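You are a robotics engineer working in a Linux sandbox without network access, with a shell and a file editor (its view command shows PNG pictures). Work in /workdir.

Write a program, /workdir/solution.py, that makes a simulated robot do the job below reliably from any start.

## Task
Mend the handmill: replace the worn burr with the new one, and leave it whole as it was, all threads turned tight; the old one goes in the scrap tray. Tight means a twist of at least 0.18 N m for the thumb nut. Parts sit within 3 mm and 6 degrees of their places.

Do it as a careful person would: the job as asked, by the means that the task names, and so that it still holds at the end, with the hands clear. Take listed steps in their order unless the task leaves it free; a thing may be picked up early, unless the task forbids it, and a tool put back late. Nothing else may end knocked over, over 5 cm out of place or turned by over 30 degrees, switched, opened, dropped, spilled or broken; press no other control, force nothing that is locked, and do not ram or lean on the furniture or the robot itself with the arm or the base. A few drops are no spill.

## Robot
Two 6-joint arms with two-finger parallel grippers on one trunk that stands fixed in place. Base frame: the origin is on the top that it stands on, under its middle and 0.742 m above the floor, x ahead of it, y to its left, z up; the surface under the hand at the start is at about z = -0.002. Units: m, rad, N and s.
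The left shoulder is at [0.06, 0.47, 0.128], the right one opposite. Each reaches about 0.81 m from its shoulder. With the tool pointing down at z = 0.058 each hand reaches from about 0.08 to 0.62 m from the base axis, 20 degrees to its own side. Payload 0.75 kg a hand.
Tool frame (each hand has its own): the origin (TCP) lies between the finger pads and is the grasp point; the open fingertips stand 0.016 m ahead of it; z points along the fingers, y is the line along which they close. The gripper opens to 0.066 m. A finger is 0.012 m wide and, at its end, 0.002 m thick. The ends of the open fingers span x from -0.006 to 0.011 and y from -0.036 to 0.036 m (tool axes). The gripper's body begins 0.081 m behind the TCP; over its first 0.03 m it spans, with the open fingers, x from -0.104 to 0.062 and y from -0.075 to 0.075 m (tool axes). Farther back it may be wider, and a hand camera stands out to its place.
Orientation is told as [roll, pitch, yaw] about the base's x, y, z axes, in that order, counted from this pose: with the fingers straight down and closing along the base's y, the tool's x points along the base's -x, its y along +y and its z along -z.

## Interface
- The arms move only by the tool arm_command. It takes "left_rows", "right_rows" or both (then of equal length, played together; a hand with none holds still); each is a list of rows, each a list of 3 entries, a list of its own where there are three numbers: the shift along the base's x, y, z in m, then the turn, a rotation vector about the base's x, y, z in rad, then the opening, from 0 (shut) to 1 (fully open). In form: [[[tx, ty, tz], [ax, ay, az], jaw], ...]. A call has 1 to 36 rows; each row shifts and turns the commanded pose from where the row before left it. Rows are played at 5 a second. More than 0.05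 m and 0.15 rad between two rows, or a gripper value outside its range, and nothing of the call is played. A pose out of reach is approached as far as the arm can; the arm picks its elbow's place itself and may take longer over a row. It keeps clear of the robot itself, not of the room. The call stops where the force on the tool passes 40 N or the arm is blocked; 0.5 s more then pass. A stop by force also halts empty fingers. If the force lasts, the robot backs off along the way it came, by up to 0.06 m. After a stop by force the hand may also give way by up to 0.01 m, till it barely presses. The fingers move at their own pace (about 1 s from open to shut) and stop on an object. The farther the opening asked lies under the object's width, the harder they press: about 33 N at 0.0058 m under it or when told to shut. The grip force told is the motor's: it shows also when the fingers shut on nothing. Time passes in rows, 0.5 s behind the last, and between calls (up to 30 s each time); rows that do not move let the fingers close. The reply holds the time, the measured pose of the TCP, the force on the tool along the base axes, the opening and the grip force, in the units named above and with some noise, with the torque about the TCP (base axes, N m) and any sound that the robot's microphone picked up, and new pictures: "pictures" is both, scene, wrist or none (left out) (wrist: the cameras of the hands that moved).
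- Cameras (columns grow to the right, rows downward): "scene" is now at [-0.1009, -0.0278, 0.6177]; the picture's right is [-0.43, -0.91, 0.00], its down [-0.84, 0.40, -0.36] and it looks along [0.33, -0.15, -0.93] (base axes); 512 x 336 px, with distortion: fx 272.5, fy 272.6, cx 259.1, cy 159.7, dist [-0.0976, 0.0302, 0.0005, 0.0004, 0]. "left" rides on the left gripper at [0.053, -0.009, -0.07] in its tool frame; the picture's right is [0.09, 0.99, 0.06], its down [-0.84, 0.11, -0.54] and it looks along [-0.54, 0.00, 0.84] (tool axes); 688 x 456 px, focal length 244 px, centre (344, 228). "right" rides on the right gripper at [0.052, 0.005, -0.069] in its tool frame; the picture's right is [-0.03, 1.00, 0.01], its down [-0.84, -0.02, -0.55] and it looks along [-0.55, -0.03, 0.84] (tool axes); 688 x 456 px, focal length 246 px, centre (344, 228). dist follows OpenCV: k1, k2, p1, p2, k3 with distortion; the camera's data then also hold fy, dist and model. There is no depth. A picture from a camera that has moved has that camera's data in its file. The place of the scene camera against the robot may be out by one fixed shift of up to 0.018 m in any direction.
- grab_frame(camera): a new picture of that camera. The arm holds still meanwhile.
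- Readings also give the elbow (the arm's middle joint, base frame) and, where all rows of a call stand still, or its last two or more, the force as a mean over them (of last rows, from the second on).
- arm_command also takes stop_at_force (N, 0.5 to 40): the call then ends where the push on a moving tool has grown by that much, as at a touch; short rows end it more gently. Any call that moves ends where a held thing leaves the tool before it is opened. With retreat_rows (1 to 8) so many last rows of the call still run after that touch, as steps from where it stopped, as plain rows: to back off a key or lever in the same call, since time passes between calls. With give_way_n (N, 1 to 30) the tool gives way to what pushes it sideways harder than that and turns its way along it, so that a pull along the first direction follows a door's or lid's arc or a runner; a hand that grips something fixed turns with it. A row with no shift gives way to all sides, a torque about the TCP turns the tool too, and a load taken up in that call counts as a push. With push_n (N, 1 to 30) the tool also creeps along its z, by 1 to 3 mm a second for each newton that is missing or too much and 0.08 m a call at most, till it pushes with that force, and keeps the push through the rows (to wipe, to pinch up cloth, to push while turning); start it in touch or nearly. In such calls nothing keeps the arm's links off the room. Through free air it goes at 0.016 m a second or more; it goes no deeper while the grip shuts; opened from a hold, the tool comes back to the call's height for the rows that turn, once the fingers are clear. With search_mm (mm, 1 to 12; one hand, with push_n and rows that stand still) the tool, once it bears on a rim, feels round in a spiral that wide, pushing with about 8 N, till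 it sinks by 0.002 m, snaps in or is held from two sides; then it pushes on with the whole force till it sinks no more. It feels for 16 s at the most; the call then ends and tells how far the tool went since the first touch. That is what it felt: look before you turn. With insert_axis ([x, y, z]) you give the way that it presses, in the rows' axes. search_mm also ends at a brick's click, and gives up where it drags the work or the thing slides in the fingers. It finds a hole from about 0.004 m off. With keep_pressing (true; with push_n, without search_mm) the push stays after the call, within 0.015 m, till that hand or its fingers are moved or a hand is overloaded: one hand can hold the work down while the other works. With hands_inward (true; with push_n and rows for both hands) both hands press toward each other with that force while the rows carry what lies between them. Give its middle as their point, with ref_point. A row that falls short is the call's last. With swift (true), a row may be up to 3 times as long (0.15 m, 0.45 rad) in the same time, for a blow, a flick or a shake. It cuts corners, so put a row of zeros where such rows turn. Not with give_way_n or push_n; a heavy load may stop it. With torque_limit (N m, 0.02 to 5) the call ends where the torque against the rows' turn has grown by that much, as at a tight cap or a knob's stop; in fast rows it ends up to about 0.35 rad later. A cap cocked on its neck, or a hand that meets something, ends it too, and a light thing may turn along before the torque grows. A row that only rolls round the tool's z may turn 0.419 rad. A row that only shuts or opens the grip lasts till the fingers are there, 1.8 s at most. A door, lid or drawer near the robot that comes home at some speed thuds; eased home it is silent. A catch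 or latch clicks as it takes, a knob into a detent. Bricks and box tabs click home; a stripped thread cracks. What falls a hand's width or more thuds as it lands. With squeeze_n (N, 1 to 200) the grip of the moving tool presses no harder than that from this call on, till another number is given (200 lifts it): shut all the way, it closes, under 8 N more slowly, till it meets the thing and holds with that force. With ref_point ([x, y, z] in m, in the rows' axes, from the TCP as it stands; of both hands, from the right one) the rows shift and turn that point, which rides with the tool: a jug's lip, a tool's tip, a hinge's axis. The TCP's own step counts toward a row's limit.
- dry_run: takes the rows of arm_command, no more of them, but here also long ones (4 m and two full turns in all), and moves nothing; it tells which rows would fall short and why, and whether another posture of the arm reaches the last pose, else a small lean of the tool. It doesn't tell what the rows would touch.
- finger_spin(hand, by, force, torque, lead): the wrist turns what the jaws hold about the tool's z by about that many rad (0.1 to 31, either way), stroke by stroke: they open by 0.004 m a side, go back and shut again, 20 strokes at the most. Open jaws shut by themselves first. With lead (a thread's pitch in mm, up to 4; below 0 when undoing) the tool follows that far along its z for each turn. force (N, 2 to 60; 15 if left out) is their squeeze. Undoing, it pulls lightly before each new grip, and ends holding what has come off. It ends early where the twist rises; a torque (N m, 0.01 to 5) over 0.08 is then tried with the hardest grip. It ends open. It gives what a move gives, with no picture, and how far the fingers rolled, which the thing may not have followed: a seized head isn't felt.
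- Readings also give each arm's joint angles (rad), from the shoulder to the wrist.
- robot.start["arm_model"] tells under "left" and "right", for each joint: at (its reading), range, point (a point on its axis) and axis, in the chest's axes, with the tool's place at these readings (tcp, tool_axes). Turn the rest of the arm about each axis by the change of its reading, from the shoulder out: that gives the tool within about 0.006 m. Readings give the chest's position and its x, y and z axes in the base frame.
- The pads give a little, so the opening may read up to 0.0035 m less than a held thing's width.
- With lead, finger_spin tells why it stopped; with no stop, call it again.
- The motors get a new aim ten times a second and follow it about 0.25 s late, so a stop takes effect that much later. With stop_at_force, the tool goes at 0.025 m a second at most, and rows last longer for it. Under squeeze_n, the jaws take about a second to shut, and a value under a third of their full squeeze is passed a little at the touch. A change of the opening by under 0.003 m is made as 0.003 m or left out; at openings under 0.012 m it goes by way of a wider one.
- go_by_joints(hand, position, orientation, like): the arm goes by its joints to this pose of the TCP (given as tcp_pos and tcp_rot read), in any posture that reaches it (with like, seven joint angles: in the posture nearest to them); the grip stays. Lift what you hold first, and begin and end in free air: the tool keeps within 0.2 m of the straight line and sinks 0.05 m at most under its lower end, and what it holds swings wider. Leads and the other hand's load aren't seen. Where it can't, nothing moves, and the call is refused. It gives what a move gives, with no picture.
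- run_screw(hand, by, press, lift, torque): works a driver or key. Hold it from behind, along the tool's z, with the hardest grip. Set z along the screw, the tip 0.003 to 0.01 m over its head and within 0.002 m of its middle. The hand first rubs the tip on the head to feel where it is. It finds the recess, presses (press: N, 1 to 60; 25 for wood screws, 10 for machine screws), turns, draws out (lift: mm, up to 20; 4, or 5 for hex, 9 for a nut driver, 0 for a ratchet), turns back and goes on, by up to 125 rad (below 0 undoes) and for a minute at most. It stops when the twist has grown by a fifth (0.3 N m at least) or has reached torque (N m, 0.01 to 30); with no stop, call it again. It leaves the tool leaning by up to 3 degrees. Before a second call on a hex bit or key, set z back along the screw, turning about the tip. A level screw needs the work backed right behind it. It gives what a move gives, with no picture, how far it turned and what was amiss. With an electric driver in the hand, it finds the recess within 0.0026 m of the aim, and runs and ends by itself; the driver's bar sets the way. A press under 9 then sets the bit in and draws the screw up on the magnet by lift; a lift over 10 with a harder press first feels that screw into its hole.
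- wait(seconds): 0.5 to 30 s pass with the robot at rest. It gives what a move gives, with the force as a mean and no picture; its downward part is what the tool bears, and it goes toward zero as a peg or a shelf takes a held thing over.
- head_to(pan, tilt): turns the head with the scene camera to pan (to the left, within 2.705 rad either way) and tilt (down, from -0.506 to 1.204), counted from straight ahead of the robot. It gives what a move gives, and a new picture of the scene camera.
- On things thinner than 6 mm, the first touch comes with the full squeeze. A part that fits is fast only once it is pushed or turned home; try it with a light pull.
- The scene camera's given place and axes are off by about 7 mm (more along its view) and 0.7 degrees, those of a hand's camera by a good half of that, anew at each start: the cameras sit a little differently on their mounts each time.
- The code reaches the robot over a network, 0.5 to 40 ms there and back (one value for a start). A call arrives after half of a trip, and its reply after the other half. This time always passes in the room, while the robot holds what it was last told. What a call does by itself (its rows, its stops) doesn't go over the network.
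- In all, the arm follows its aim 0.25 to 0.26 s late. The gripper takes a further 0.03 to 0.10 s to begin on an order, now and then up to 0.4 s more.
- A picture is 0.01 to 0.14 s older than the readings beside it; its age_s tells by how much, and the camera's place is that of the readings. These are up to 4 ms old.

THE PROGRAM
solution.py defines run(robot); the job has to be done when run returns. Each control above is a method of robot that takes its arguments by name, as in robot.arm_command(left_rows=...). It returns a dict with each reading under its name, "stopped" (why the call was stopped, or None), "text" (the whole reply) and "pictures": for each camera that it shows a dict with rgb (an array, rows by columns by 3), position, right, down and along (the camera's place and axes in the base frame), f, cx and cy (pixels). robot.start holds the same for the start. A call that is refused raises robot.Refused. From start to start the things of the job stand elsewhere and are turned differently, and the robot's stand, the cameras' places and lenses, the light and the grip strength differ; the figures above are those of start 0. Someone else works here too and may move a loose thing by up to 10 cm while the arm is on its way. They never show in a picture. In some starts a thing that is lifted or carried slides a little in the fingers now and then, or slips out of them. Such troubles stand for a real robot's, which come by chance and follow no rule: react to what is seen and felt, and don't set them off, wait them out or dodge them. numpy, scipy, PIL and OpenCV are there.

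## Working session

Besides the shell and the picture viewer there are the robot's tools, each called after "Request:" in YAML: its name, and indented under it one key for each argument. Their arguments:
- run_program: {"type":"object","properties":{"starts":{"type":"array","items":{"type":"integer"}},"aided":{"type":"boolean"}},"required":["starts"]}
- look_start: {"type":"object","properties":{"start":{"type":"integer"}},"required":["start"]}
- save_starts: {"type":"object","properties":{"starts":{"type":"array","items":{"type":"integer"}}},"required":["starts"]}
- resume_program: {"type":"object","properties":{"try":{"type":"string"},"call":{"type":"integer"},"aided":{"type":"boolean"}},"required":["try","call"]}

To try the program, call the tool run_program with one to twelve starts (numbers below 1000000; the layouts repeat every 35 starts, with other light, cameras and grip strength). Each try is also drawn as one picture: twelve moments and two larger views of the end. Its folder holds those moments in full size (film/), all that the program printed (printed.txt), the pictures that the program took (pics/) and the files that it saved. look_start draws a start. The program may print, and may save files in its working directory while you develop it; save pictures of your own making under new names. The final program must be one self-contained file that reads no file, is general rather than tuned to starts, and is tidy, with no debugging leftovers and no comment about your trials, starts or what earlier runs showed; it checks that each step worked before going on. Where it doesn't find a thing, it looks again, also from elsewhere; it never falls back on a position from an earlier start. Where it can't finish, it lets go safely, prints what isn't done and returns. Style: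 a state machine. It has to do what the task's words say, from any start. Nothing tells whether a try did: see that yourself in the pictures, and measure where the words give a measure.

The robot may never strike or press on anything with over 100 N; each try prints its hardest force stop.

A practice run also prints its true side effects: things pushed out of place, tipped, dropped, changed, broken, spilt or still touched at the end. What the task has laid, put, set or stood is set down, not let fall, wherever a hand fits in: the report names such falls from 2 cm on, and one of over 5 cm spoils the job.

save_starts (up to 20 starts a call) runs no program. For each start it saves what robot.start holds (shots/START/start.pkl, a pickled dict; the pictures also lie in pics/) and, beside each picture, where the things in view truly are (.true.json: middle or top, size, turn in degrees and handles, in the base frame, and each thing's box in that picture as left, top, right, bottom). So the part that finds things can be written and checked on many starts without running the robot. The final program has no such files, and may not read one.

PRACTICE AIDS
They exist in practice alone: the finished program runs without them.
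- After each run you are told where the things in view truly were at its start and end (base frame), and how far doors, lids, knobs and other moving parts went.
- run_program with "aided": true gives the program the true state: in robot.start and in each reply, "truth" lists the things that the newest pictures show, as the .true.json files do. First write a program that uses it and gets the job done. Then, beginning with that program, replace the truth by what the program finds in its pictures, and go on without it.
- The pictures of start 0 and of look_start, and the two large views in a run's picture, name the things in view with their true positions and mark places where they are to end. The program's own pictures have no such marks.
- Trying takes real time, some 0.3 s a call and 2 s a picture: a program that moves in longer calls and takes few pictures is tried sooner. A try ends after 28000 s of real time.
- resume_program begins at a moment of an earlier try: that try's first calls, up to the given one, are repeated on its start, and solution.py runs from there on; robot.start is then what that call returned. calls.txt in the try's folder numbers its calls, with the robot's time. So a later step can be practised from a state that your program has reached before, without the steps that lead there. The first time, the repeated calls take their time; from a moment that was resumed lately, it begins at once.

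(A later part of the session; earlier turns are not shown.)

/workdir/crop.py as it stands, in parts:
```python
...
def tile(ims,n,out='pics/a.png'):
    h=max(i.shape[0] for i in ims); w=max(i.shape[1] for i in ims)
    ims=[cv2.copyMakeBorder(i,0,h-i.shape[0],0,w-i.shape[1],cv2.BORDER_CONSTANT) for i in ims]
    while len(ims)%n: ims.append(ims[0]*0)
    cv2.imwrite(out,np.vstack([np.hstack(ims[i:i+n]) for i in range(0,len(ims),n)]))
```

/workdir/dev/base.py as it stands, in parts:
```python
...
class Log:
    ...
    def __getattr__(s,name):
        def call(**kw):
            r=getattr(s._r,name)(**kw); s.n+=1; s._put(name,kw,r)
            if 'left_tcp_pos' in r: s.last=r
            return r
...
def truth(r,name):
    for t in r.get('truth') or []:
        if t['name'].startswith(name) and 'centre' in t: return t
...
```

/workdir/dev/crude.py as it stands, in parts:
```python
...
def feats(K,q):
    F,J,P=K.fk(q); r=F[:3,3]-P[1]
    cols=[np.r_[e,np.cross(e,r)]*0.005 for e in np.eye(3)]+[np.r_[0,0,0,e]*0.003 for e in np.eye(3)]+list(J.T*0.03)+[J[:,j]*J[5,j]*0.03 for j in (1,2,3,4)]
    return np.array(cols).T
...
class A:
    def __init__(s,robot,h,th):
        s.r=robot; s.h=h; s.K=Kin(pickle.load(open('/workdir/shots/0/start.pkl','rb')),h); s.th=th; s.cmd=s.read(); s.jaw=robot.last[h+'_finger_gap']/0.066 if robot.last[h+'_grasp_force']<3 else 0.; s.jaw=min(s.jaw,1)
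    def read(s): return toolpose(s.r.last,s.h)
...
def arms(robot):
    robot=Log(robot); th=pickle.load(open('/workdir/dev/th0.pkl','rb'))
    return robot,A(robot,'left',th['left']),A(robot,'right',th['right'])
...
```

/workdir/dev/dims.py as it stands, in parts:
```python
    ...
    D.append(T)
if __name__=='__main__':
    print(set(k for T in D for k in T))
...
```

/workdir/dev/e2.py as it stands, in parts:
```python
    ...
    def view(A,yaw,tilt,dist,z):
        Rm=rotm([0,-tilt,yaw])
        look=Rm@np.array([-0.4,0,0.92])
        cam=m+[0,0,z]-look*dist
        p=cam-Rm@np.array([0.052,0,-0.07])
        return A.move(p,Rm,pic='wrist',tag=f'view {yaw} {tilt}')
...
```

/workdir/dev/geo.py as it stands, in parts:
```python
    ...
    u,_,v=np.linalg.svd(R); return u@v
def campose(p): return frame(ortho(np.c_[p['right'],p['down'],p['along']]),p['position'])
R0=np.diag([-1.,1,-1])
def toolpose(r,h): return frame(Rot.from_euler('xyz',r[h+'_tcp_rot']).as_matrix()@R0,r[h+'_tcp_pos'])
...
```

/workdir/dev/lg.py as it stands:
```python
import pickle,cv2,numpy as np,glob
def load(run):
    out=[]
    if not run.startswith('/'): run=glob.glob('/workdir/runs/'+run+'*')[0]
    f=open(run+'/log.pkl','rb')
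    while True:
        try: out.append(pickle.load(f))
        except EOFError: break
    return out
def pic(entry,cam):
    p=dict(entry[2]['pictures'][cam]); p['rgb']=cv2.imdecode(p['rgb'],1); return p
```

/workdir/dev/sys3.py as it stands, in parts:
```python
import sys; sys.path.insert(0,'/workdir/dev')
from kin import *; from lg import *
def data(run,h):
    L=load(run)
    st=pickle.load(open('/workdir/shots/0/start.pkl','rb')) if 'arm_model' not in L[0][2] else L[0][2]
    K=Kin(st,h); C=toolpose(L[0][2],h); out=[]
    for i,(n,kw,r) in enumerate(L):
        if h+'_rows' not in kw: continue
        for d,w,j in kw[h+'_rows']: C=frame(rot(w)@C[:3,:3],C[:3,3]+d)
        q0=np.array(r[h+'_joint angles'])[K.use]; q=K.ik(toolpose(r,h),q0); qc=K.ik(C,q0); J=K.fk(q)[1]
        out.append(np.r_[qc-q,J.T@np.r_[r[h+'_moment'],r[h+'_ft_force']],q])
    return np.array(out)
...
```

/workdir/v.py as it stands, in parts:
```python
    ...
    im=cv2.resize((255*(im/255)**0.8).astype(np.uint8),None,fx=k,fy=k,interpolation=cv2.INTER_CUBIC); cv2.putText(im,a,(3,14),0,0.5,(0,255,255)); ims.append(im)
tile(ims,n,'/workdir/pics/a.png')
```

```bash
mkdir -p /workdir/src && cd /workdir && cat > src/a_geom.py <<'EOF'
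"""Mends the handmill: takes it apart, swaps the worn burr for the new one and rebuilds it.

Things are found by fitting their outlines to the pictures. The mill is screwed down, so it
also serves as the reference against which the arms' readings are corrected.
"""
from collections import namedtuple
from functools import cached_property
from itertools import product

import cv2
import numpy as np
from scipy.spatial.transform import Rotation

MM = 0.001
DOWN = np.diag([-1.0, 1.0, -1.0])
norm = np.linalg.norm


# ---------------------------------------------------------------------------- poses

def frame(axes=np.eye(3), origin=(0, 0, 0)):
    pose = np.eye(4)
    pose[:3, :3], pose[:3, 3] = axes, origin
    return pose


def shift(x=0.0, y=0.0, z=0.0):
    return frame(origin=(x, y, z))


def turn(x=0.0, y=0.0, z=0.0):
    return frame(cv2.Rodrigues(np.array([x, y, z], float))[0])


def inverse(pose):
    return frame(pose[:3, :3].T, -pose[:3, :3].T @ pose[:3, 3])


def apply(pose, points):
    return np.asarray(points) @ pose[:3, :3].T + pose[:3, 3]


def squared_up(columns):
    u, _, v = np.linalg.svd(np.transpose(columns))
    return u @ v


def offset(pose, start):
    """Turn and shift, along the outer axes, that lead from start to pose."""
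    spin = Rotation.from_matrix(pose[:3, :3] @ start[:3, :3].T).as_rotvec()
    return np.r_[spin, pose[:3, 3] - start[:3, 3]]


def moved(start, step):
    return frame(turn(*step[:3])[:3, :3] @ start[:3, :3], start[:3, 3] + step[3:])


def heading(pose):
    return np.arctan2(pose[1, 0], pose[0, 0])


def lean(pose):
    return np.arccos(np.clip(pose[2, 2], -1, 1))


def wrap(angle, period=2 * np.pi):
    return (angle + period / 2) % period - period / 2


def span(half, step):
    count = int(half / step + 1e-6)
    return np.arange(-count, count + 1) * step


# ---------------------------------------------------------------------------- shapes
# Each piece gives the edges that an eye would see on it, as rows of point and tangent, and
# tells which points it hides from that eye. Pieces are measured in mm.

def line(a, b):
    a, b = np.asarray(a, float), np.asarray(b, float)
    length = norm(b - a)
    count = int(1.3 * length ** 0.5) + 1
    share = (np.arange(count)[:, None] + 0.8) / (count + 0.6)
    return np.hstack([a + share * (b - a), np.tile((b - a) / length, (count, 1))])


def ring(radius, z):
    count = int(9 * radius ** 0.5)
    angle = (np.arange(count) + 0.5) * 2 * np.pi / count
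    cos, sin = np.cos(angle), np.sin(angle)
    return np.c_[radius * cos, radius * sin, 0 * cos + z, -sin, cos, 0 * cos]


class Turned:
    """A surface of revolution through (radius, z) corners; faint corners show no edge."""

    def __init__(self, *corners, faint=()):
        self.corners, self.faint = corners, faint

    def edges(self, eye):
        found = [ring(r, z) for i, (r, z) in enumerate(self.corners) if r and i not in self.faint]
        for (r0, z0), (r1, z1) in zip(self.corners, self.corners[1:]):
            if z1 - z0 < 3.5:
                continue
            cosine = (r0 + (r1 - r0) * (eye[2] - z0) / (z1 - z0)) / (norm(eye[:2]) + 1e-9)
            for side in (1, -1) if abs(cosine) < 0.9 else ():
                angle = np.arctan2(eye[1], eye[0]) + side * np.arccos(cosine)
                out = np.array([np.cos(angle), np.sin(angle)])
                found.append(line([*r0 * out, z0], [*r1 * out, z1]))
        return found

    def hides(self, points, eye):
        reach = norm(eye - points, axis=1)
        (x, y, z), (dx, dy, dz) = points.T, (eye - points).T / reach
        hidden = np.zeros(len(points), bool)
        for (r0, z0), (r1, z1) in zip(self.corners, self.corners[1:]):
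            if z0 == z1:
                t = (z0 - z) / dz
                r = np.hypot(x + t * dx, y + t * dy)
                hidden |= (t > 1.5) & (t < reach) & ((r - r0) * (r - r1) < 0)
                continue
            slope = (r1 - r0) / (z1 - z0)
            r = r0 + slope * (z - z0)
            a, b = dx * dx + dy * dy - (slope * dz) ** 2, x * dx + y * dy - r * slope * dz
            root = np.sqrt(b * b - a * (x * x + y * y - r * r))
            for t in ((root - b) / a, (-root - b) / a):
                hidden |= (t > 1.5) & (t < reach) & ((z + t * dz - z0) * (z + t * dz - z1) < 0)
        return hidden


class Block:
    """A solid between two rectangles, each given as (x from, x to, y from, y to, z)."""

    def __init__(self, low, high):
        self.low, self.high = np.array(low, float), np.array(high, float)

    def corners(self):
        return [[(level[i], level[j], level[4]) for i, j in ((0, 2), (1, 2), (1, 3), (0, 3))]
                for level in (self.low, self.high)]

    def edges(self, eye):
        low, high = self.corners()
        return [line(high[i], other) for i in range(4) for other in (high[i - 1], low[i])]

    def outside(self, points):
        x, y, z = np.atleast_2d(points).T
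        share = (z[:, None] - self.low[4]) / (self.high[4] - self.low[4])
        x0, x1, y0, y1, _ = (self.low + share * (self.high - self.low)).T
        return np.c_[x0 - x, x - x1, y0 - y, y - y1, self.low[4] - z, z - self.high[4]] + 0.3

    def hides(self, points, eye):
        here, there = self.outside(points), self.outside(eye)
        crossing = here / (here - there)
        enters = np.where(there < here, crossing, 0).max(1)
        leaves = np.where(there < here, 1, crossing).min(1)
        return np.maximum(enters, 0) < np.minimum(leaves, 1)


class Board(Block):
    """A level board with rounded edges, of which only the outline shows."""

    def edges(self, eye, rounding=1.7):
        found = []
        for out, (up, z) in product(((1, 0, 0), (0, 1, 0), (-1, 0, 0), (0, -1, 0)),
                                    ((1, self.high[4]), (-1, self.low[4]))):
            out, half = np.array(out, float), np.array([self.high[1], self.high[3], 0])
            along = np.array([-out[1], out[0], 0])
            middle = out * (half - rounding) + [0, 0, z - up * rounding]
            sight = eye - middle
            if (sight @ out > 0) != (up * sight[2] > 0):
                normal = abs(sight[2]) * out + [0, 0, up * abs(sight @ out)]
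                middle += rounding * normal / norm(normal)
                found.append(line(middle - along * half, middle + along * half))
        return found


class Hole(Block):
    """The mouth of a square hole."""

    def edges(self, eye):
        return super().edges(eye)[::2]

    def hides(self, points, eye):
        return np.zeros(len(points), bool)


def oblong(a, b, z):
    return -a, a, -b, b, z


def square(a, z):
    return oblong(a, a, z)


class Body:
    """Pieces, each at its own (x, y, z), that move together; unit turns their mm into m."""

    def __init__(self, pieces, unit=MM):
        self.pieces, self.unit = pieces, unit

    def edges(self, eye):
        rows = np.vstack([edge + np.r_[at, 0, 0, 0] for piece, at in self.pieces
                          for edge in piece.edges(eye / self.unit - at)])
        return rows[:, :3] * self.unit, rows[:, 3:]

    def hides(self, points, eye):
        with np.errstate(all="ignore"):
            return np.any([piece.hides(points / self.unit - at, eye / self.unit - at)
                           for piece, at in self.pieces], axis=0)


def placed(*pieces, x=0.0, z=0.0):
    return [(piece, np.array([x, 0.0, z])) for piece in pieces]


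def fingers(gap):
    """Both fingers in the tool frame, a little oversize, for what they hide."""
    pieces = []
    for side in (1, -1):
        def level(x0, x1, inner, outer, z):
            return (x0, x1, *sorted([side * (gap / MM / 2 + inner), side * (gap / MM / 2 + outer)]), z)
        tip, middle = level(-1.8, 9.7, -0.8, 3, 16.5), level(-17, 18, 3, 21, -25)
        pieces += [Block(middle, tip), Block(level(-32, 30, 7, 45, -66), middle)]
    return Body(placed(*pieces))


class FingerEdges:
    """The three sharp edges of each fingertip, which place a hand's camera on its tool."""

    def __init__(self, gap):
        self.half = gap / MM / 2

    def edges(self, eye):
        found = []
        for side in (1, -1):
            def at(x, out, z):
                return x, side * (self.half + out), z
            found += [line(at(-1.4, 0.1, 14.4), at(-10.0, 2.46, -9.6)),
                      line(at(-10.0, 2.46, -9.6), at(-18.9, 4.92, -34.6)),
                      line(at(-1.0, 0, 15.4), at(8.7, 0, 15.3)),
                      line(at(8.9, 2.43, 14.3), at(12.8, 10.64, -4.7)),
                      line(at(12.8, 10.64, -4.7), at(16.9, 19.28, -24.7))] * 2
        return found

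    def hides(self, points, eye):
        return np.zeros(len(points), bool)


EOF
cat > src/c_view.py <<'EOF'
# ---------------------------------------------------------------------------- seeing

Fit = namedtuple("Fit", "pose quality weight")
NO_FIT = Fit(None, 0.0, None)


def camera_pose(picture):
    axes = squared_up([picture["right"], picture["down"], picture["along"]])
    return frame(axes, picture["position"])


def variations(pose, pivot, *choices):
    """The pose moved by every combination of turns and shifts along the pivot's axes."""
    steps = np.array(list(product(*[np.atleast_1d(choice) for choice in choices])), float)
    moves = np.tile(np.eye(4), (len(steps), 1, 1))
    moves[:, :3, :3], moves[:, :3, 3] = Rotation.from_rotvec(steps[:, :3]).as_matrix(), steps[:, 3:]
    return pivot @ moves @ inverse(pivot) @ pose


class View:
    """A picture, the place of its camera, and the (body, pose) pairs that block its sight."""

    DIRECTIONS = 16

    def __init__(self, picture, pose, blockers=()):
        self.picture, self.pose, self.blockers = picture, pose, list(blockers)
        self.rgb = np.asarray(picture["rgb"], np.float32)
        self.size = np.array(self.rgb.shape[1::-1])

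    @cached_property
    def slopes(self):
        """Products of the colour gradients, in units of what stands out from the grain."""
        smooth = cv2.GaussianBlur(self.rgb, (0, 0), 0.9)
        gx, gy = cv2.Sobel(smooth, -1, 1, 0) / 8, cv2.Sobel(smooth, -1, 0, 1) / 8
        light = (cv2.GaussianBlur(smooth.mean(2), (0, 0), 4) + 30) / 130
        slopes = np.dstack([(gx * gx).sum(2), (gx * gy).sum(2), (gy * gy).sum(2)])
        slopes /= light[..., None] ** 2
        grain = np.percentile(slopes[..., 0] + slopes[..., 2], 35)
        return slopes / np.float32(1.5 + 3 * grain)

    @staticmethod
    def across(slopes, nx, ny):
        """How strong an edge is whose normal is (nx, ny)."""
        xx, xy, yy = np.moveaxis(slopes, -1, 0)
        return np.sqrt(np.maximum(5 * (xx * nx * nx + 2 * xy * nx * ny + yy * ny * ny) - 4 * (xx + yy), 0))

    @cached_property
    def edge_maps(self):
        maps = []
        for angle in np.arange(self.DIRECTIONS, dtype=np.float32) * np.pi / self.DIRECTIONS:
            strength = self.across(self.slopes, -np.sin(angle), np.cos(angle)) ** 2
            maps.append(np.pad(cv2.GaussianBlur(strength / (strength + 3), (0, 0), 1.0), 1))
        return np.array(maps)

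    def project(self, points):
        local = apply(inverse(self.pose), points)
        depth = np.maximum(local[..., 2], 1e-3)
        x, y = np.clip(local[..., 0] / depth, -9, 9), np.clip(local[..., 1] / depth, -9, 9)
        lens = self.picture
        if lens.get("dist") is not None:
            k1, k2, p1, p2, k3 = lens["dist"]
            rr = x * x + y * y
            gain = 1 + rr * (k1 + rr * (k2 + rr * k3))
            gain = np.where(rr < 3, gain, 1)
            x, y = (x * gain + 2 * p1 * x * y + p2 * (rr + 2 * x * x),
                    y * gain + 2 * p2 * x * y + p1 * (rr + 2 * y * y))
        return np.stack([x * lens["f"] + lens["cx"] - 0.5,
                         y * (lens.get("fy") or lens["f"]) + lens["cy"] - 0.5], -1)

    def shows(self, points):
        pixels = self.project(points)
        seen = np.all((pixels > 3) & (pixels < self.size - 4), axis=1)
        for body, pose in self.blockers:
            back = inverse(pose)
            seen &= ~body.hides(apply(back, points), apply(back, self.pose[:3, 3]))
        return seen

    def colours(self, points):
        u, v = np.moveaxis(np.clip(np.rint(self.project(points)), 0, self.size - 1).astype(int), -1, 0)
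        return self.rgb[v, u]

    def outline(self, body, pose):
        eye = apply(inverse(pose), self.pose[:3, 3])
        points, tangents = body.edges(eye)
        seen = ~body.hides(points, eye) & self.shows(apply(pose, points))
        return points[seen], tangents[seen]

    def scores(self, body, pose, poses, most=160):
        """How well the picture bears out the body at each of many poses near one pose."""
        points, tangents = self.outline(body, pose)
        if len(points) < 15:
            return np.zeros(len(poses))
        some = np.linspace(0, len(points) - 1, min(most, len(points))).astype(int)
        ends = np.array([points[some], points[some] + MM * tangents[some]])[:, None]
        scores = []
        for batch in np.array_split(poses, len(poses) // 1000 + 1):
            pixels, ahead = self.project(ends @ batch[:, :3, :3].transpose(0, 2, 1) + batch[:, None, :3, 3])
            dx, dy = np.moveaxis(ahead - pixels, -1, 0)
            direction = np.rint(np.arctan2(dy, dx) * self.DIRECTIONS / np.pi).astype(int) % self.DIRECTIONS
            u, v = np.moveaxis(np.clip(pixels + 1.5, 0, self.size + 1).astype(int), -1, 0)
            scores.append(self.edge_maps[direction, v, u].sum(1) / (len(some) + 10))
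        return np.concatenate(scores)

    def match(self, pixels, normals, radius):
        """Distance along each normal to the likeliest edge, and the trust in that edge."""
        steps = span(radius + 1, 0.5)
        places = (pixels[:, None] + steps[:, None] * normals[:, None]).astype(np.float32)
        strength = self.across(cv2.remap(self.slopes, places, None, cv2.INTER_CUBIC),
                               normals[:, :1], normals[:, 1:])
        before, at, after = strength[:, :-2], strength[:, 1:-1], strength[:, 2:]
        trust = ((at >= before) & (at > after) & (at > 1)) * at / (at + 3)
        best = np.arange(len(at)), np.argmax(trust * np.exp(-(steps[1:-1] / radius) ** 2), axis=1)
        bend = np.minimum(before[best] - 2 * at[best] + after[best], -1e-6)
        return steps[1:-1][best[1]] + np.clip((before[best] - after[best]) / bend, -1, 1) / 4, trust[best]

    def refine(self, body, pose, expected, pivot, spread, radii=(5, 4, 3, 2, 2, 1.5)):
        """Pulls the body's outline onto the picture's edges. It is taken to lie near the expected
        pose: within spread, three turns and three shifts along the pivot's axes."""
        prior = 0.5 / np.square(spread)
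        for radius in radii:
            points, tangents = self.outline(body, pose)
            if len(points) < 15:
                return NO_FIT
            places = apply(pose, points)
            pixels = self.project(places)
            normals = (self.project(apply(pose, points + 1e-5 * tangents)) - pixels) @ [[0, 1], [-1, 0]]
            normals /= norm(normals, axis=1, keepdims=True) + 1e-12
            distance, trust = self.match(pixels, normals, radius)
            motions = [np.cross(axis, places - pivot[:3, 3]) for axis in pivot[:3, :3].T] + list(pivot[:3, :3].T)
            slope = np.array([((self.project(places + 1e-5 * motion) - pixels) * normals).sum(1) / 1e-5
                              for motion in motions])
            astray = offset(inverse(pivot) @ pose @ inverse(expected) @ pivot, np.eye(4))
            left = distance
            for _ in range(5):
                weighted = slope * trust / (1 + (left / (0.5 * radius)) ** 2) ** 2
                weight = weighted @ slope.T
                step = np.linalg.solve(weight + np.diag(prior), weighted @ distance - prior * astray)
                left = distance - step @ slope
            pose = pivot @ moved(np.eye(4), step) @ inverse(pivot) @ pose
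        borne_out = np.minimum(2 * trust, 1) * (abs(left) < 1)
        return Fit(pose, borne_out.sum() / (len(points) + 10), weight)

    def fit(self, body, expected, pivot, spread, *choices, tries=4):
        """Searches the given turns and shifts about the expected pose, and refines the best."""
        poses = variations(expected, pivot, *choices)
        scores = self.scores(body, expected, poses)
        fits = [self.refine(body, pose, expected, pivot, spread)
                for pose in [expected, *poses[np.argsort(-scores)[:tries * tries:tries]]]]
        return max(fits, key=lambda fit: fit.quality)


EOF
cat > dev/ba1.py <<'EOF'
import sys; sys.path.insert(0,'/workdir/dev'); sys.path.insert(0,'/workdir')
exec(open('/workdir/src/a_geom.py').read()+open('/workdir/src/c_view.py').read())
import pickle,geo,crude,kin
from lg import *; from crop import tile; from base import truth
G=dict(a0=75.3,b0=68.4,h0=6.7,a1=53.1,b1=54.2,a2=59,b2=59.1,h1=57.5,h2=61.9,rd=46.5,zd=65.5,rd2=44.5,zd2=68,rb=30.5,zb0=69.5,zb1=73.5,rb2=27.5,pa=7.3,pz=81,pa2=4.8,pz2=85,sr=3.9,sz=182,sr2=3,sz2=183.5,
 br=27.05,bh=12.45,ba=8,
 ur=27,uz=7,us=11,uz1=16,uz2=72.7,ua=7.3,uz3=82,ua2=5.8,uz4=84.1,ub=4.7,
 hr=34.8,hz=33,hn=23,hz1=42.5,hz2=52,hR=45.5,hz3=68.5,hz4=84.1,hi=42.5,hz5=70.8,hni=19.1,hz6=52,
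 cr=14.5,ch=12.45,ca=8,cw=6,cz=7.3,cl=90,kx=83.5,k0=5.2,kz0=17,k1=9.3,kz1=22,k2=10.8,kz2=34,k3=9,kz3=42,
 nr=14.3,nz=5,nh=15.55,nb=4.2)
FIX=dict(br=.1,bh=.1,ur=.3,uz4=.1,uz2=.2,hR=.1,hz4=.1,cr=.1,ch=.1,nh=.1,zb0=.2)
SEAT=dict(worn=76.5,new=76.5,runner=88.9,brass=69.5,crank=161.7,thumb=174.1)
def shapes(g):
    g=type('g',(),g); S={}
    S['base']=placed(Board(oblong(g.a0,g.b0,0),oblong(g.a0,g.b0,g.h0)),Block(oblong(g.a1,g.b1,g.h0),oblong(g.a1,g.b1,g.h1+1)),Board(oblong(g.a2,g.b2,g.h1),oblong(g.a2,g.b2,g.h2)),
        Turned((g.rd,g.h2),(g.rd,g.zd),(g.rd2,g.zd2),(g.rb,g.zb0),(g.rb,g.zb1),(g.rb2,76.5),(0,76.5)),Block(square(g.pa,76.5),square(g.pa,g.pz)),Block(square(g.pa,g.pz),square(g.pa2,g.pz2)),
        Turned((g.sr,g.pz2),(g.sr,g.sz),(g.sr2,g.sz2),(0,g.sz2),faint=(0,1)))
    S['worn']=S['new']=placed(Turned((0,0),(g.br,0),(g.br,g.bh),(6,g.bh)),Hole(square(g.ba,0),square(g.ba,g.bh)))
    S['runner']=placed(Turned((0,0),(g.ur,0),(g.ur,g.uz),(g.us,g.uz1),(g.us,g.uz2),(0,g.uz2)),Block(square(g.ua,g.uz2),square(g.ua,g.uz3)),Block(square(g.ua,g.uz3),square(g.ua2,g.uz4)),Turned((g.ub,g.uz4)))
    S['brass']=placed(Turned((g.hr,0),(g.hr,g.hz),(g.hn,g.hz1),(g.hn,g.hz2),(g.hR,g.hz3),(g.hR,g.hz4),(g.hi,g.hz4),(g.hi,g.hz5),(g.hni,g.hz6),(0,g.hz6-10)))
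    S['crank']=placed(Turned((0,0),(g.cr,0),(g.cr,g.ch),(6,g.ch)),Hole(square(g.ca,0),square(g.ca,g.ch)),Block((10,g.cl,-g.cw,g.cw,g.cz),(10,g.cl,-g.cw,g.cw,g.ch)))+placed(Turned((g.k0,g.ch),(g.k0,g.kz0),(g.k1,g.kz1),(g.k2,g.kz2),(g.k3,g.kz3),(0,44.5),faint=(3,)),x=g.kx)
    S['thumb']=placed(Turned((10,0),(10,g.nz),(g.nr,g.nz),(g.nr,g.nh),(g.nb,g.nh),(0,g.nh),faint=(0,1)))
    return S
def draw(im,view,body,pose,k,col=(0,255,0)):
    for u in (view.project(apply(pose,view.outline(body,pose)[0]))+0.5)*k-0.5: cv2.circle(im,tuple(np.round(u*8).astype(int)),8,col,-1,cv2.LINE_AA,3)
def mk(S,names): return Body([(p,at+[0,0,SEAT.get(n,0)*(names[0]=='base')]) for n in names for p,at in S[n]])
M=shift(.205,.031,-.002)@turn(z=np.radians(-94))
def collect():
  O=[]; S=shapes(G); th=pickle.load(open('/workdir/dev/th0.pkl','rb'))
  for run in ('004','010'):
    L=load(run); st=L[0][2]; CT={}
    for h in ('left','right'):
        p=pic(L[0],h); v=View(p,inverse(geo.toolpose(st,h))@camera_pose(p)); r=span(.009,.001)
        f=v.fit(Body(placed(FingerEdges(.066))),np.eye(4),v.pose,[.009]*3+[.005]*3,0,0,0,r,r,span(.01,.002)); CT[h]=inverse(f.pose)@v.pose; print(h,f.quality,CT[h][:3,3])
    for i,(n,kw,r) in enumerate(L):
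        if 'left_tcp_pos' in r: last=r
        for h in r['pictures']:
            if h=='scene' or i==0 or (run=='010' and (i>295 or h=='right' and i not in(63,111,169,227,291))): continue
            K=kin.Kin(st,h); T=geo.toolpose(last,h); e=crude.feats(K,K.ik(T,np.array(last[h+'_joint angles'])[K.use]))@th[h]; T=moved(T,e)
            v=View(pic(L[i],h),T@CT[h]); fing=(fingers(last[h+'_finger_gap']),T); on=['base']; loose=[]
            for nm,hh in dict(worn=6.2,new=6.2,runner=42,brass=42,crank=22.2,thumb=7.8).items():
                t=truth(r,nm)
                if run=='004' and not t and nm!='worn': t=dict(new=dict(centre=[.119,-.178,.005],yaw=-20),crank=dict(centre=[.203,-.01,.182],yaw=-94),thumb=dict(centre=[.205,.031,.181],yaw=0)).get(nm)
                if not t:
                    if run=='004' or nm=='worn' and i<250: on.append(nm)
                    continue
                P=shift(*t['centre'])@turn(z=np.radians(t['yaw']))@turn(y=np.radians(t.get('tilt',4))*(nm=='crank'))@shift(-.040*(nm=='crank'),0,-hh*MM)
                if norm((P-M)[:3,3]-[0,0,SEAT[nm]*MM])<0.002 and nm in('worn','runner','brass'): on.append(nm)
                elif norm(P[:3,3]-v.pose[:3,3])<0.26: loose.append([[nm],P])
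            items=[[on,M]]+loose; keep=[]
            for it in items:
                v.blockers=[fing]+[(mk(S,o[0]),o[1]) for o in items if o is not it]
                r3=span(.004,.002)
                f=v.fit(mk(S,it[0]),it[1],it[1],[.03]*3+[.004]*3,0,0,0,r3,r3,r3,tries=1)
                if f.quality>0.25: it[1]=f.pose; keep.append(it)
            for it in keep: O.append(dict(tag=f'{run}_{i}{h[0]}',v=v,it=it,items=items,fing=fing,exp=it[1]))
  return O
def ba(O,rads):
    keys=list(G); G0=dict(G)
    for rad in rads:
        S=shapes(G); SS=[shapes({**G,k:G[k]+1e-3}) for k in keys]; pr=np.array([1/FIX.get(k,2)**2*(30 if k in FIX else 1) for k in keys]); H=np.diag(pr); b=pr*np.array([G0[k]-G[k] for k in keys]); Q={}
        for o in O:
            v=o['v']; names,pose=o['it']; v.blockers=[o['fing']]+[(mk(S,x[0]),x[1]) for x in o['items'] if x is not o['it']]; B=mk(S,names)
            f=v.refine(B,pose,o['exp'],pose,[.03]*3+[.004]*3,(rad,))
            if f.pose is None: continue
            pose=o['it'][1]=f.pose; o['q']=f.quality; Q.setdefault(names[0],[]).append(f.quality)
            eye=apply(inverse(pose),v.pose[:3,3]); P,Tn=B.edges(eye); seen=~B.hides(P,eye)&v.shows(apply(pose,P)); W=apply(pose,P[seen]); uv=v.project(W)
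            n=(v.project(apply(pose,P[seen]+1e-5*Tn[seen]))-uv)@[[0,1],[-1,0]]; n/=norm(n,axis=1,keepdims=True); d,w=v.match(uv,n,rad); w=w/(1+(d/(.6*rad))**2)**2
            Jp=np.array([((v.project(W+1e-5*m)-uv)*n).sum(1)/1e-5 for m in [np.cross(a,W-pose[:3,3]) for a in np.eye(3)]+list(np.eye(3))]).T; Jg=np.zeros((len(W),len(keys)))
            for j,k in enumerate(keys):
                own='brass' if k[0]=='h' and k not in('h0','h1','h2') else {'u':'runner','c':'crank','k':'crank','n':'thumb'}.get(k[0],'worn' if k in('br','bh','ba') else 'base')
                if own not in names and not(own=='worn' and 'new' in names): continue
                P2=mk(SS[j],names).edges(eye)[0]
                if len(P2)==len(P): Jg[:,j]=((v.project(apply(pose,P2[seen]))-uv)*n).sum(1)/1e-3
            A=np.linalg.inv(Jp.T@(Jp*w[:,None])+np.diag([500]*3+[3e4]*3)); C=Jg.T@(Jp*w[:,None])
            H+=Jg.T@(Jg*w[:,None])-C@A@C.T; b+=Jg.T@(w*d)-C@A@Jp.T@(w*d)
        x=np.linalg.solve(H,b)
        for k,dx in zip(keys,x): G[k]+=float(dx)*1.3
        print(rad,{k:(len(q),round(float(np.mean(q)),2)) for k,q in Q.items()},flush=True)
    print({k:round(v,1) for k,v in G.items()})
def show(O,tags,box=(215,100,455,456),k=2,cols=4):
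    S=shapes(G); ims=[]
    for t in tags:
        im=None
        for o in O:
            if o['tag']!=t: continue
            v=o['v']; v.blockers=[o['fing']]+[(mk(S,x[0]),x[1]) for x in o['items'] if x is not o['it']]
            if im is None: im=cv2.resize((255*(v.rgb[:,:,::-1]/255)**.75).astype(np.uint8),None,fx=k,fy=k,interpolation=cv2.INTER_CUBIC)
            draw(im,v,mk(S,o['it'][0]),o['it'][1],k,(0,255,0) if o['it'][0][0]=='base' else (255,255,0))
        if im is not None: ims.append(cv2.rotate(im,cv2.ROTATE_180)[box[1]*k:box[3]*k,box[0]*k:box[2]*k])
    tile(ims,cols,'/workdir/pics/a.png')
if __name__=='__main__':
    O=collect(); ba(O,[4,4,3,3,3,2,2,2,2,1.5]); pickle.dump(G,open('/workdir/dev/g1.pkl','wb'))
    show(O,['010_%dl'%i for i in (134,191,218,250,282,65,113,129)])
EOF
time python3 dev/ba1.py
```

```text
left 0.9118396545762734 [ 0.0512 -0.0124 -0.0618]
right 0.8985507246376812 [ 0.052   0.0101 -0.0667]
left 0.9118396545762734 [ 0.0512 -0.0124 -0.0618]
right 0.8985507246376812 [ 0.052   0.0101 -0.0667]
4 {'base': (99, 0.71), 'crank': (62, 0.44), 'thumb': (53, 0.72), 'new': (3, 0.68), 'brass': (7, 0.62), 'runner': (9, 0.52), 'worn': (3, 0.65)}
4 {'base': (99, 0.76), 'crank': (62, 0.5), 'thumb': (53, 0.71), 'new': (3, 0.68), 'brass': (7, 0.84), 'runner': (9, 0.59), 'worn': (3, 0.64)}
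3 {'base': (99, 0.78), 'crank': (62, 0.55), 'thumb': (53, 0.72), 'new': (3, 0.68), 'brass': (7, 0.85), 'runner': (9, 0.63), 'worn': (3, 0.66)}
3 {'base': (99, 0.78), 'crank': (62, 0.57), 'thumb': (53, 0.72), 'new': (3, 0.69), 'brass': (7, 0.88), 'runner': (9, 0.65), 'worn': (3, 0.65)}
3 {'base': (99, 0.78), 'crank': (62, 0.57), 'thumb': (53, 0.72), 'new': (3, 0.69), 'brass': (7, 0.92), 'runner': (9, 0.68), 'worn': (3, 0.65)}
2 {'base': (99, 0.78), 'crank': (62, 0.57), 'thumb': (53, 0.71), 'new': (3, 0.69), 'brass': (7, 0.92), 'runner': (9, 0.68), 'worn': (3, 0.66)}
2 {'base': (99, 0.78), 'crank': (62, 0.57), 'thumb': (53, 0.71), 'new': (3, 0.69), 'brass': (7, 0.92), 'runner': (9, 0.69), 'worn': (3, 0.66)}
2 {'base': (99, 0.79), 'crank': (62, 0.57), 'thumb': (53, 0.71), 'new': (3, 0.69), 'brass': (7, 0.91), 'runner': (9, 0.69), 'worn': (3, 0.66)}
2 {'base': (99, 0.8), 'crank': (62, 0.57), 'thumb': (53, 0.71), 'new': (3, 0.69), 'brass': (7, 0.91), 'runner': (9, 0.69), 'worn': (3, 0.66)}
1.5 {'base': (99, 0.82), 'crank': (62, 0.57), 'thumb': (53, 0.7), 'new': (3, 0.69), 'brass': (7, 0.91), 'runner': (9, 0.68), 'worn': (3, 0.64)}
{'a0': 74.6, 'b0': 67.8, 'h0': 10.9, 'a1': 53.0, 'b1': 53.8, 'a2': 58.0, 'b2': 57.9, 'h1': 58.9, 'h2': 63.7, 'rd': 46.4, 'zd': 67.4, 'rd2': 46.5, 'zd2': 67.4, 'rb': 30.0, 'zb0': 69.5, 'zb1': 73.4, 'rb2': 26.7, 'pa': 7.8, 'pz': 81.9, 'pa2': 6.1, 'pz2': 85.0, 'sr': 3.8, 'sz': 182.0, 'sr2': 2.8, 'sz2': 182.9, 'br': 27.1, 'bh': 12.4, 'ba': 8.1, 'ur': 27.1, 'uz': 8.2, 'us': 11.7, 'uz1': 13.2, 'uz2': 72.6, 'ua': 6.8, 'uz3': 82.2, 'ua2': 5.4, 'uz4': 84.1, 'ub': 4.8, 'hr': 34.8, 'hz': 34.6, 'hn': 22.8, 'hz1': 44.3, 'hz2': 52.9, 'hR': 45.5, 'hz3': 69.6, 'hz4': 84.1, 'hi': 42.5, 'hz5': 71.8, 'hni': 19.2, 'hz6': 54.1, 'cr': 14.5, 'ch': 12.5, 'ca': 7.1, 'cw': 7.1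, 'cz': 7.3, 'cl': 82.5, 'kx': 86.2, 'k0': 6.7, 'kz0': 18.9, 'k1': 10.6, 'kz1': 23.5, 'k2': 12.8, 'kz2': 41.4, 'k3': 9.5, 'kz3': 46.3, 'nr': 14.4, 'nz': 5.2, 'nh': 15.5, 'nb': 4.2}
real	2m47.707s
user	4m12.171s
sys	0m2.440s
```

View /workdir/pics/a.png

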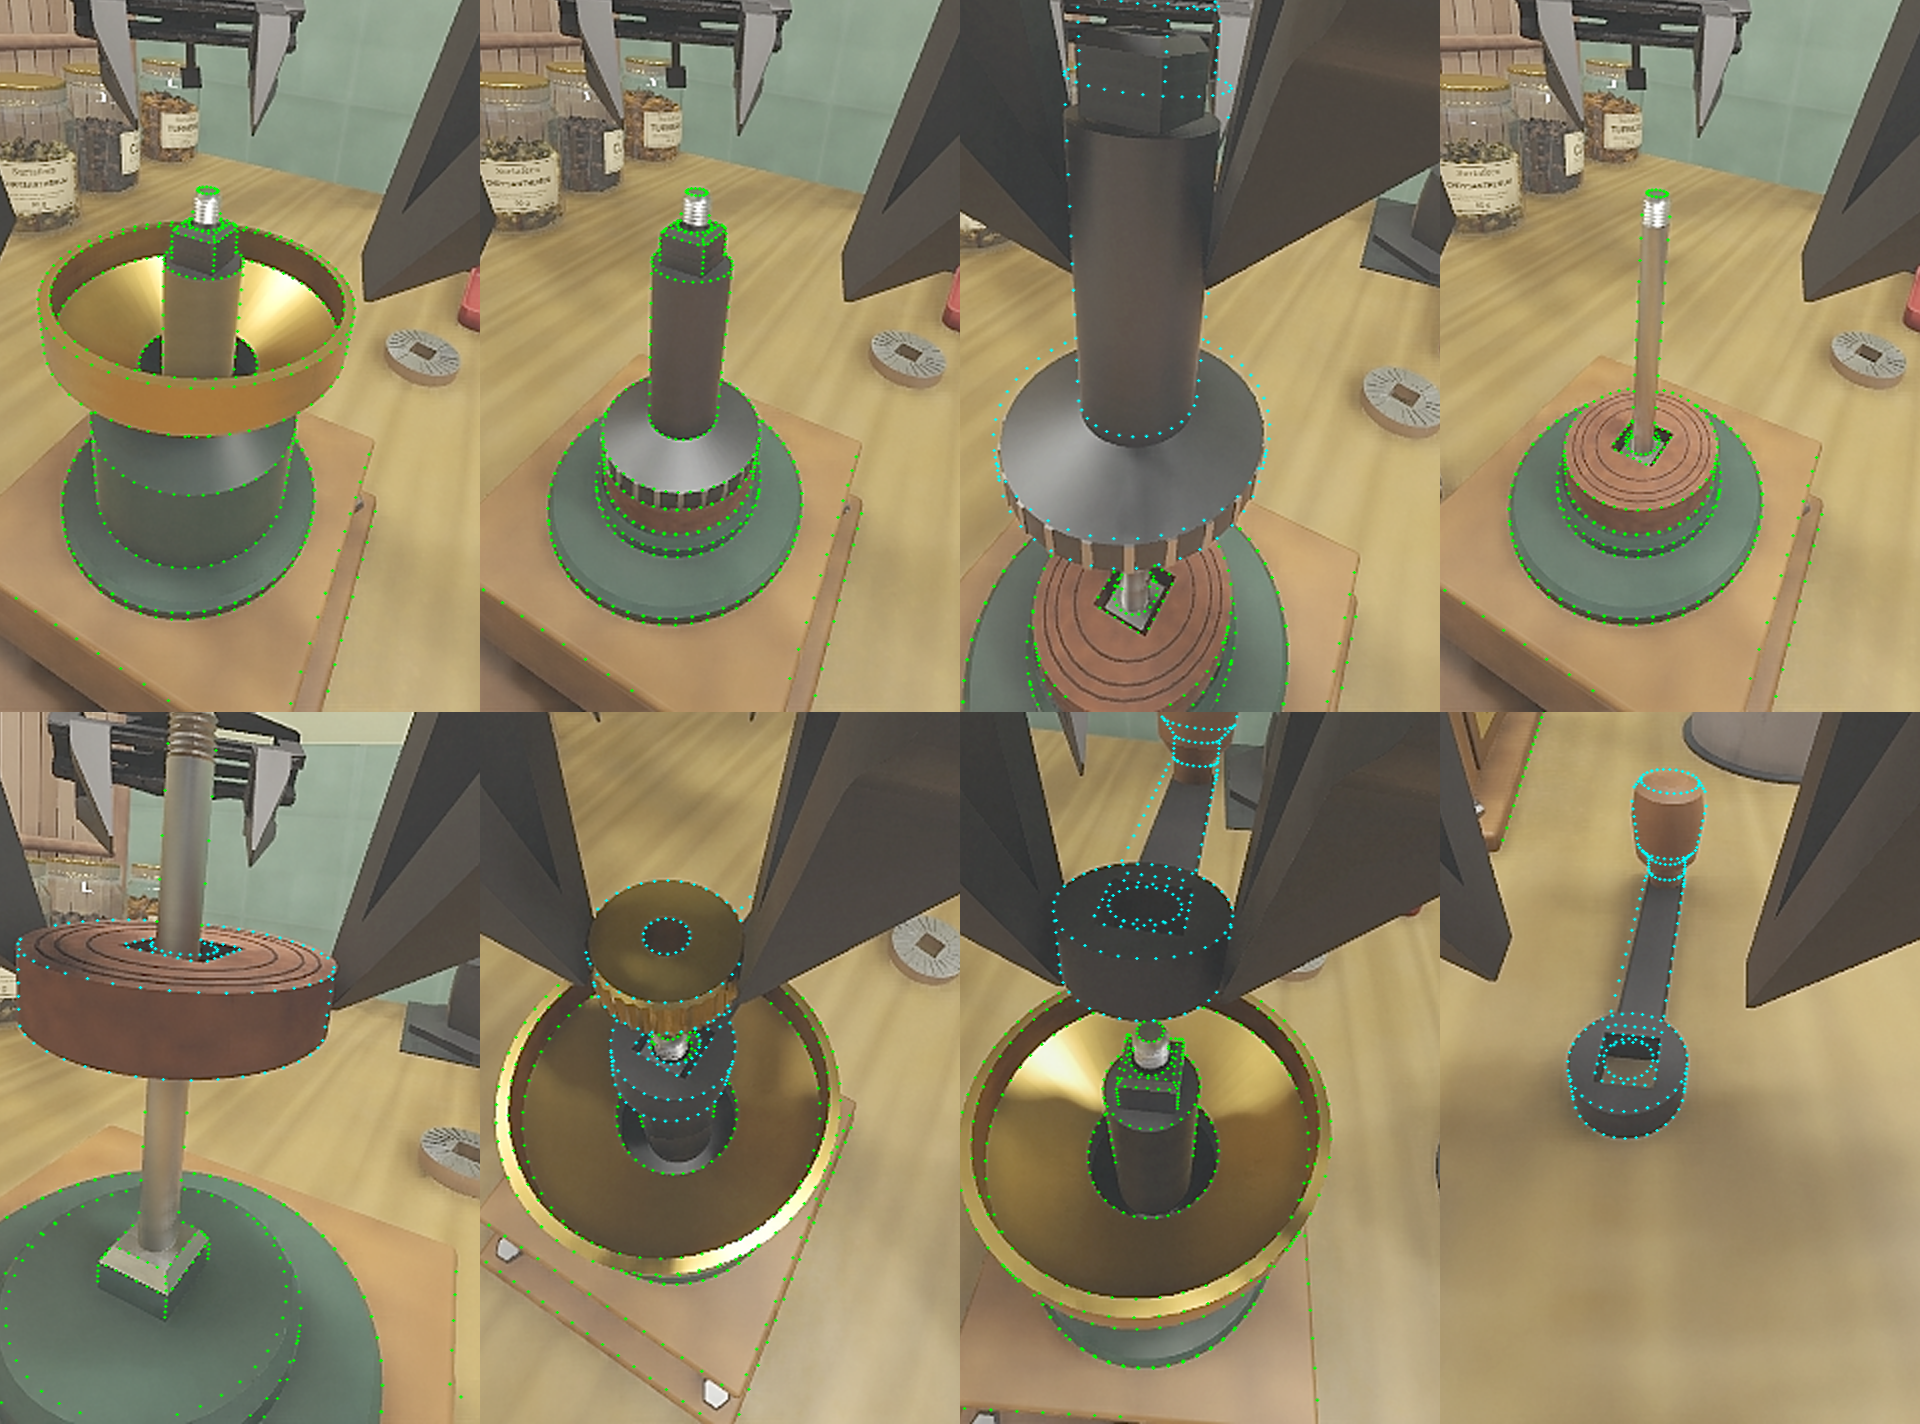

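```bash
cd /workdir && python3 - <<'EOF'
import re
s=open('src/c_view.py').read()
s=s.replace('''        seen = ~body.hides(points, eye) & self.shows(apply(pose, points))
        return points[seen], tangents[seen]
''','''        seen = np.flatnonzero(~body.hides(points, eye) & self.shows(apply(pose, points)))
        cells = self.project(apply(pose, points[seen])) // 2.5 @ [1, 1000]
        seen = seen[np.sort(np.unique(cells, return_index=True)[1])]
        return points[seen], tangents[seen]
''')
open('src/c_view.py','w').write(s)
s=open('src/a_geom.py').read()
s=s.replace('int(1.3 * length ** 0.5) + 1','int(length ** 0.7) + 1').replace('at(16.9, 19.28, -24.7))] * 2','at(16.9, 19.28, -24.7))]')
s=s.replace('''            found += [line(at(-1.4, 0.1, 14.4), at(-10.0, 2.46, -9.6)),
                      line(at(-10.0, 2.46, -9.6), at(-18.9, 4.92, -34.6)),
                      line(at(-1.0, 0, 15.4), at(8.7, 0, 15.3)),
                      line(at(8.9, 2.43, 14.3), at(12.8, 10.64, -4.7)),
                      line(at(12.8, 10.64, -4.7), at(16.9, 19.28, -24.7))]
''','''            found += [line(at(-1.4, 0.1, 14.4), at(-18.9, 4.92, -34.6), 30),
                      line(at(-0.3, 0, 15.4), at(8.0, 0, 15.3), 8),
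                      line(at(8.9, 2.43, 14.3), at(16.9, 19.28, -24.7), 30)]
''').replace('def line(a, b):','def line(a, b, count=None):').replace('count = int(length ** 0.7) + 1','count = count or int(length ** 0.7) + 1')
open('src/a_geom.py','w').write(s)
s=open('dev/ba1.py').read()
s=s.replace("(g.br,g.bh),(6,g.bh))","(g.br,g.bh),(9,g.bh),faint=(3,))").replace("(g.cr,g.ch),(6,g.ch))","(g.cr,g.ch),(8,g.ch),(8,0),faint=(3,4))")
s=s.replace("FIX=dict(","G.update(pickle.load(open('/workdir/dev/g1.pkl','rb')))\nif 'h00' not in G: G.update(h00=0,h0=8.5,cw=6,cl=90,kx=83.5,k0=5.5,kz0=16.5,k1=9.3,kz1=20,k2=10.8,kz2=34,k3=8.5,kz3=42,rd2=44.5,zd2=69,zd=67)\nFIX=dict(")
s=s.replace("Board(oblong(g.a0,g.b0,0)","Board(oblong(g.a0,g.b0,g.h00)").replace("(g.rd2,g.zd2),(g.rb,g.zb0),(g.rb,g.zb1),(g.rb2,76.5),(0,76.5))","(g.rd-2,g.zb0),(g.rb,g.zb0),(g.rb,g.zb1),(27,76.5),(0,76.5),faint=(2,5))")
s=s.replace("seen=~B.hides(P,eye)&v.shows(apply(pose,P));","seen=np.flatnonzero(~B.hides(P,eye)&v.shows(apply(pose,P))); seen=seen[np.unique(v.project(apply(pose,P[seen]))//2.5@[1,1000],return_index=True)[1]];")
s=s.replace("r3=span(.004,.002)","r3=span(.005,.00125)").replace("0,0,0,r3,r3,r3,tries=1","0,span(.06,.03)*1 if it[0][0]=='crank' else 0,0,r3,r3,r3,tries=2")
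open('dev/ba1.py','w').write(s)
EOF
export OMP_NUM_THREADS=1 OPENBLAS_NUM_THREADS=1; time python3 dev/ba1.py
```

```text
left 0.9048459374261975 [ 0.0512 -0.0124 -0.0618]
right 0.8888720306111246 [ 0.0521  0.0101 -0.0667]
left 0.9048459374261975 [ 0.0512 -0.0124 -0.0618]
right 0.8888720306111246 [ 0.0521  0.0101 -0.0667]
4 {'base': (100, 0.81), 'crank': (62, 0.51), 'thumb': (53, 0.71), 'new': (3, 0.81), 'brass': (7, 0.91), 'runner': (9, 0.73), 'worn': (3, 0.73)}
4 {'base': (100, 0.82), 'crank': (62, 0.51), 'thumb': (53, 0.71), 'new': (3, 0.81), 'brass': (7, 0.91), 'runner': (9, 0.73), 'worn': (3, 0.74)}
3 {'base': (100, 0.82), 'crank': (62, 0.54), 'thumb': (53, 0.71), 'new': (3, 0.82), 'brass': (7, 0.91), 'runner': (9, 0.74), 'worn': (3, 0.74)}
3 {'base': (100, 0.82), 'crank': (62, 0.57), 'thumb': (53, 0.71), 'new': (3, 0.81), 'brass': (7, 0.91), 'runner': (9, 0.74), 'worn': (3, 0.74)}
3 {'base': (100, 0.82), 'crank': (62, 0.59), 'thumb': (53, 0.71), 'new': (3, 0.82), 'brass': (7, 0.91), 'runner': (9, 0.73), 'worn': (3, 0.74)}
2 {'base': (99, 0.83), 'crank': (62, 0.6), 'thumb': (53, 0.71), 'new': (3, 0.81), 'brass': (7, 0.91), 'runner': (9, 0.74), 'worn': (3, 0.72)}
2 {'base': (99, 0.82), 'crank': (62, 0.6), 'thumb': (53, 0.71), 'new': (3, 0.81), 'brass': (7, 0.92), 'runner': (9, 0.74), 'worn': (3, 0.72)}
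2 {'base': (99, 0.82), 'crank': (62, 0.6), 'thumb': (53, 0.71), 'new': (3, 0.81), 'brass': (7, 0.92), 'runner': (9, 0.73), 'worn': (3, 0.72)}
2 {'base': (99, 0.82), 'crank': (62, 0.6), 'thumb': (53, 0.71), 'new': (3, 0.82), 'brass': (7, 0.92), 'runner': (9, 0.74), 'worn': (3, 0.72)}
1.5 {'base': (99, 0.82), 'crank': (62, 0.6), 'thumb': (53, 0.7), 'new': (3, 0.81), 'brass': (7, 0.92), 'runner': (9, 0.74), 'worn': (3, 0.71)}
{'a0': 75.1, 'b0': 68.0, 'h0': 10.4, 'a1': 53.0, 'b1': 53.5, 'a2': 58.3, 'b2': 58.0, 'h1': 60.0, 'h2': 63.7, 'rd': 46.5, 'zd': 67.4, 'rd2': 44.5, 'zd2': 69.0, 'rb': 30.0, 'zb0': 69.5, 'zb1': 73.4, 'rb2': 26.7, 'pa': 7.4, 'pz': 81.6, 'pa2': 6.1, 'pz2': 85.2, 'sr': 3.8, 'sz': 182.0, 'sr2': 2.8, 'sz2': 182.9, 'br': 27.1, 'bh': 12.4, 'ba': 8.1, 'ur': 27.1, 'uz': 8.1, 'us': 11.7, 'uz1': 13.1, 'uz2': 72.5, 'ua': 6.8, 'uz3': 82.2, 'ua2': 5.4, 'uz4': 84.1, 'ub': 4.7, 'hr': 34.9, 'hz': 34.6, 'hn': 22.7, 'hz1': 44.2, 'hz2': 52.8, 'hR': 45.5, 'hz3': 69.6, 'hz4': 84.1, 'hi': 42.5, 'hz5': 71.8, 'hni': 19.2, 'hz6': 54.1, 'cr': 14.5, 'ch': 12.5, 'ca': 7.1, 'cw': 7.2, 'cz': 7.3, 'cl': 94.7, 'kx': 84.7, 'k0': 5.8, 'kz0': 21.4, 'k1': 10.5, 'kz1': 23.4, 'k2': 12.7, 'kz2': 41.8, 'k3': 9.4, 'kz3': 47.1, 'nr': 14.4, 'nz': 5.3, 'nh': 15.5, 'nb': 4.3, 'h00': 2.5}
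real	3m6.466s
user	3m3.880s
sys	0m2.397s
```

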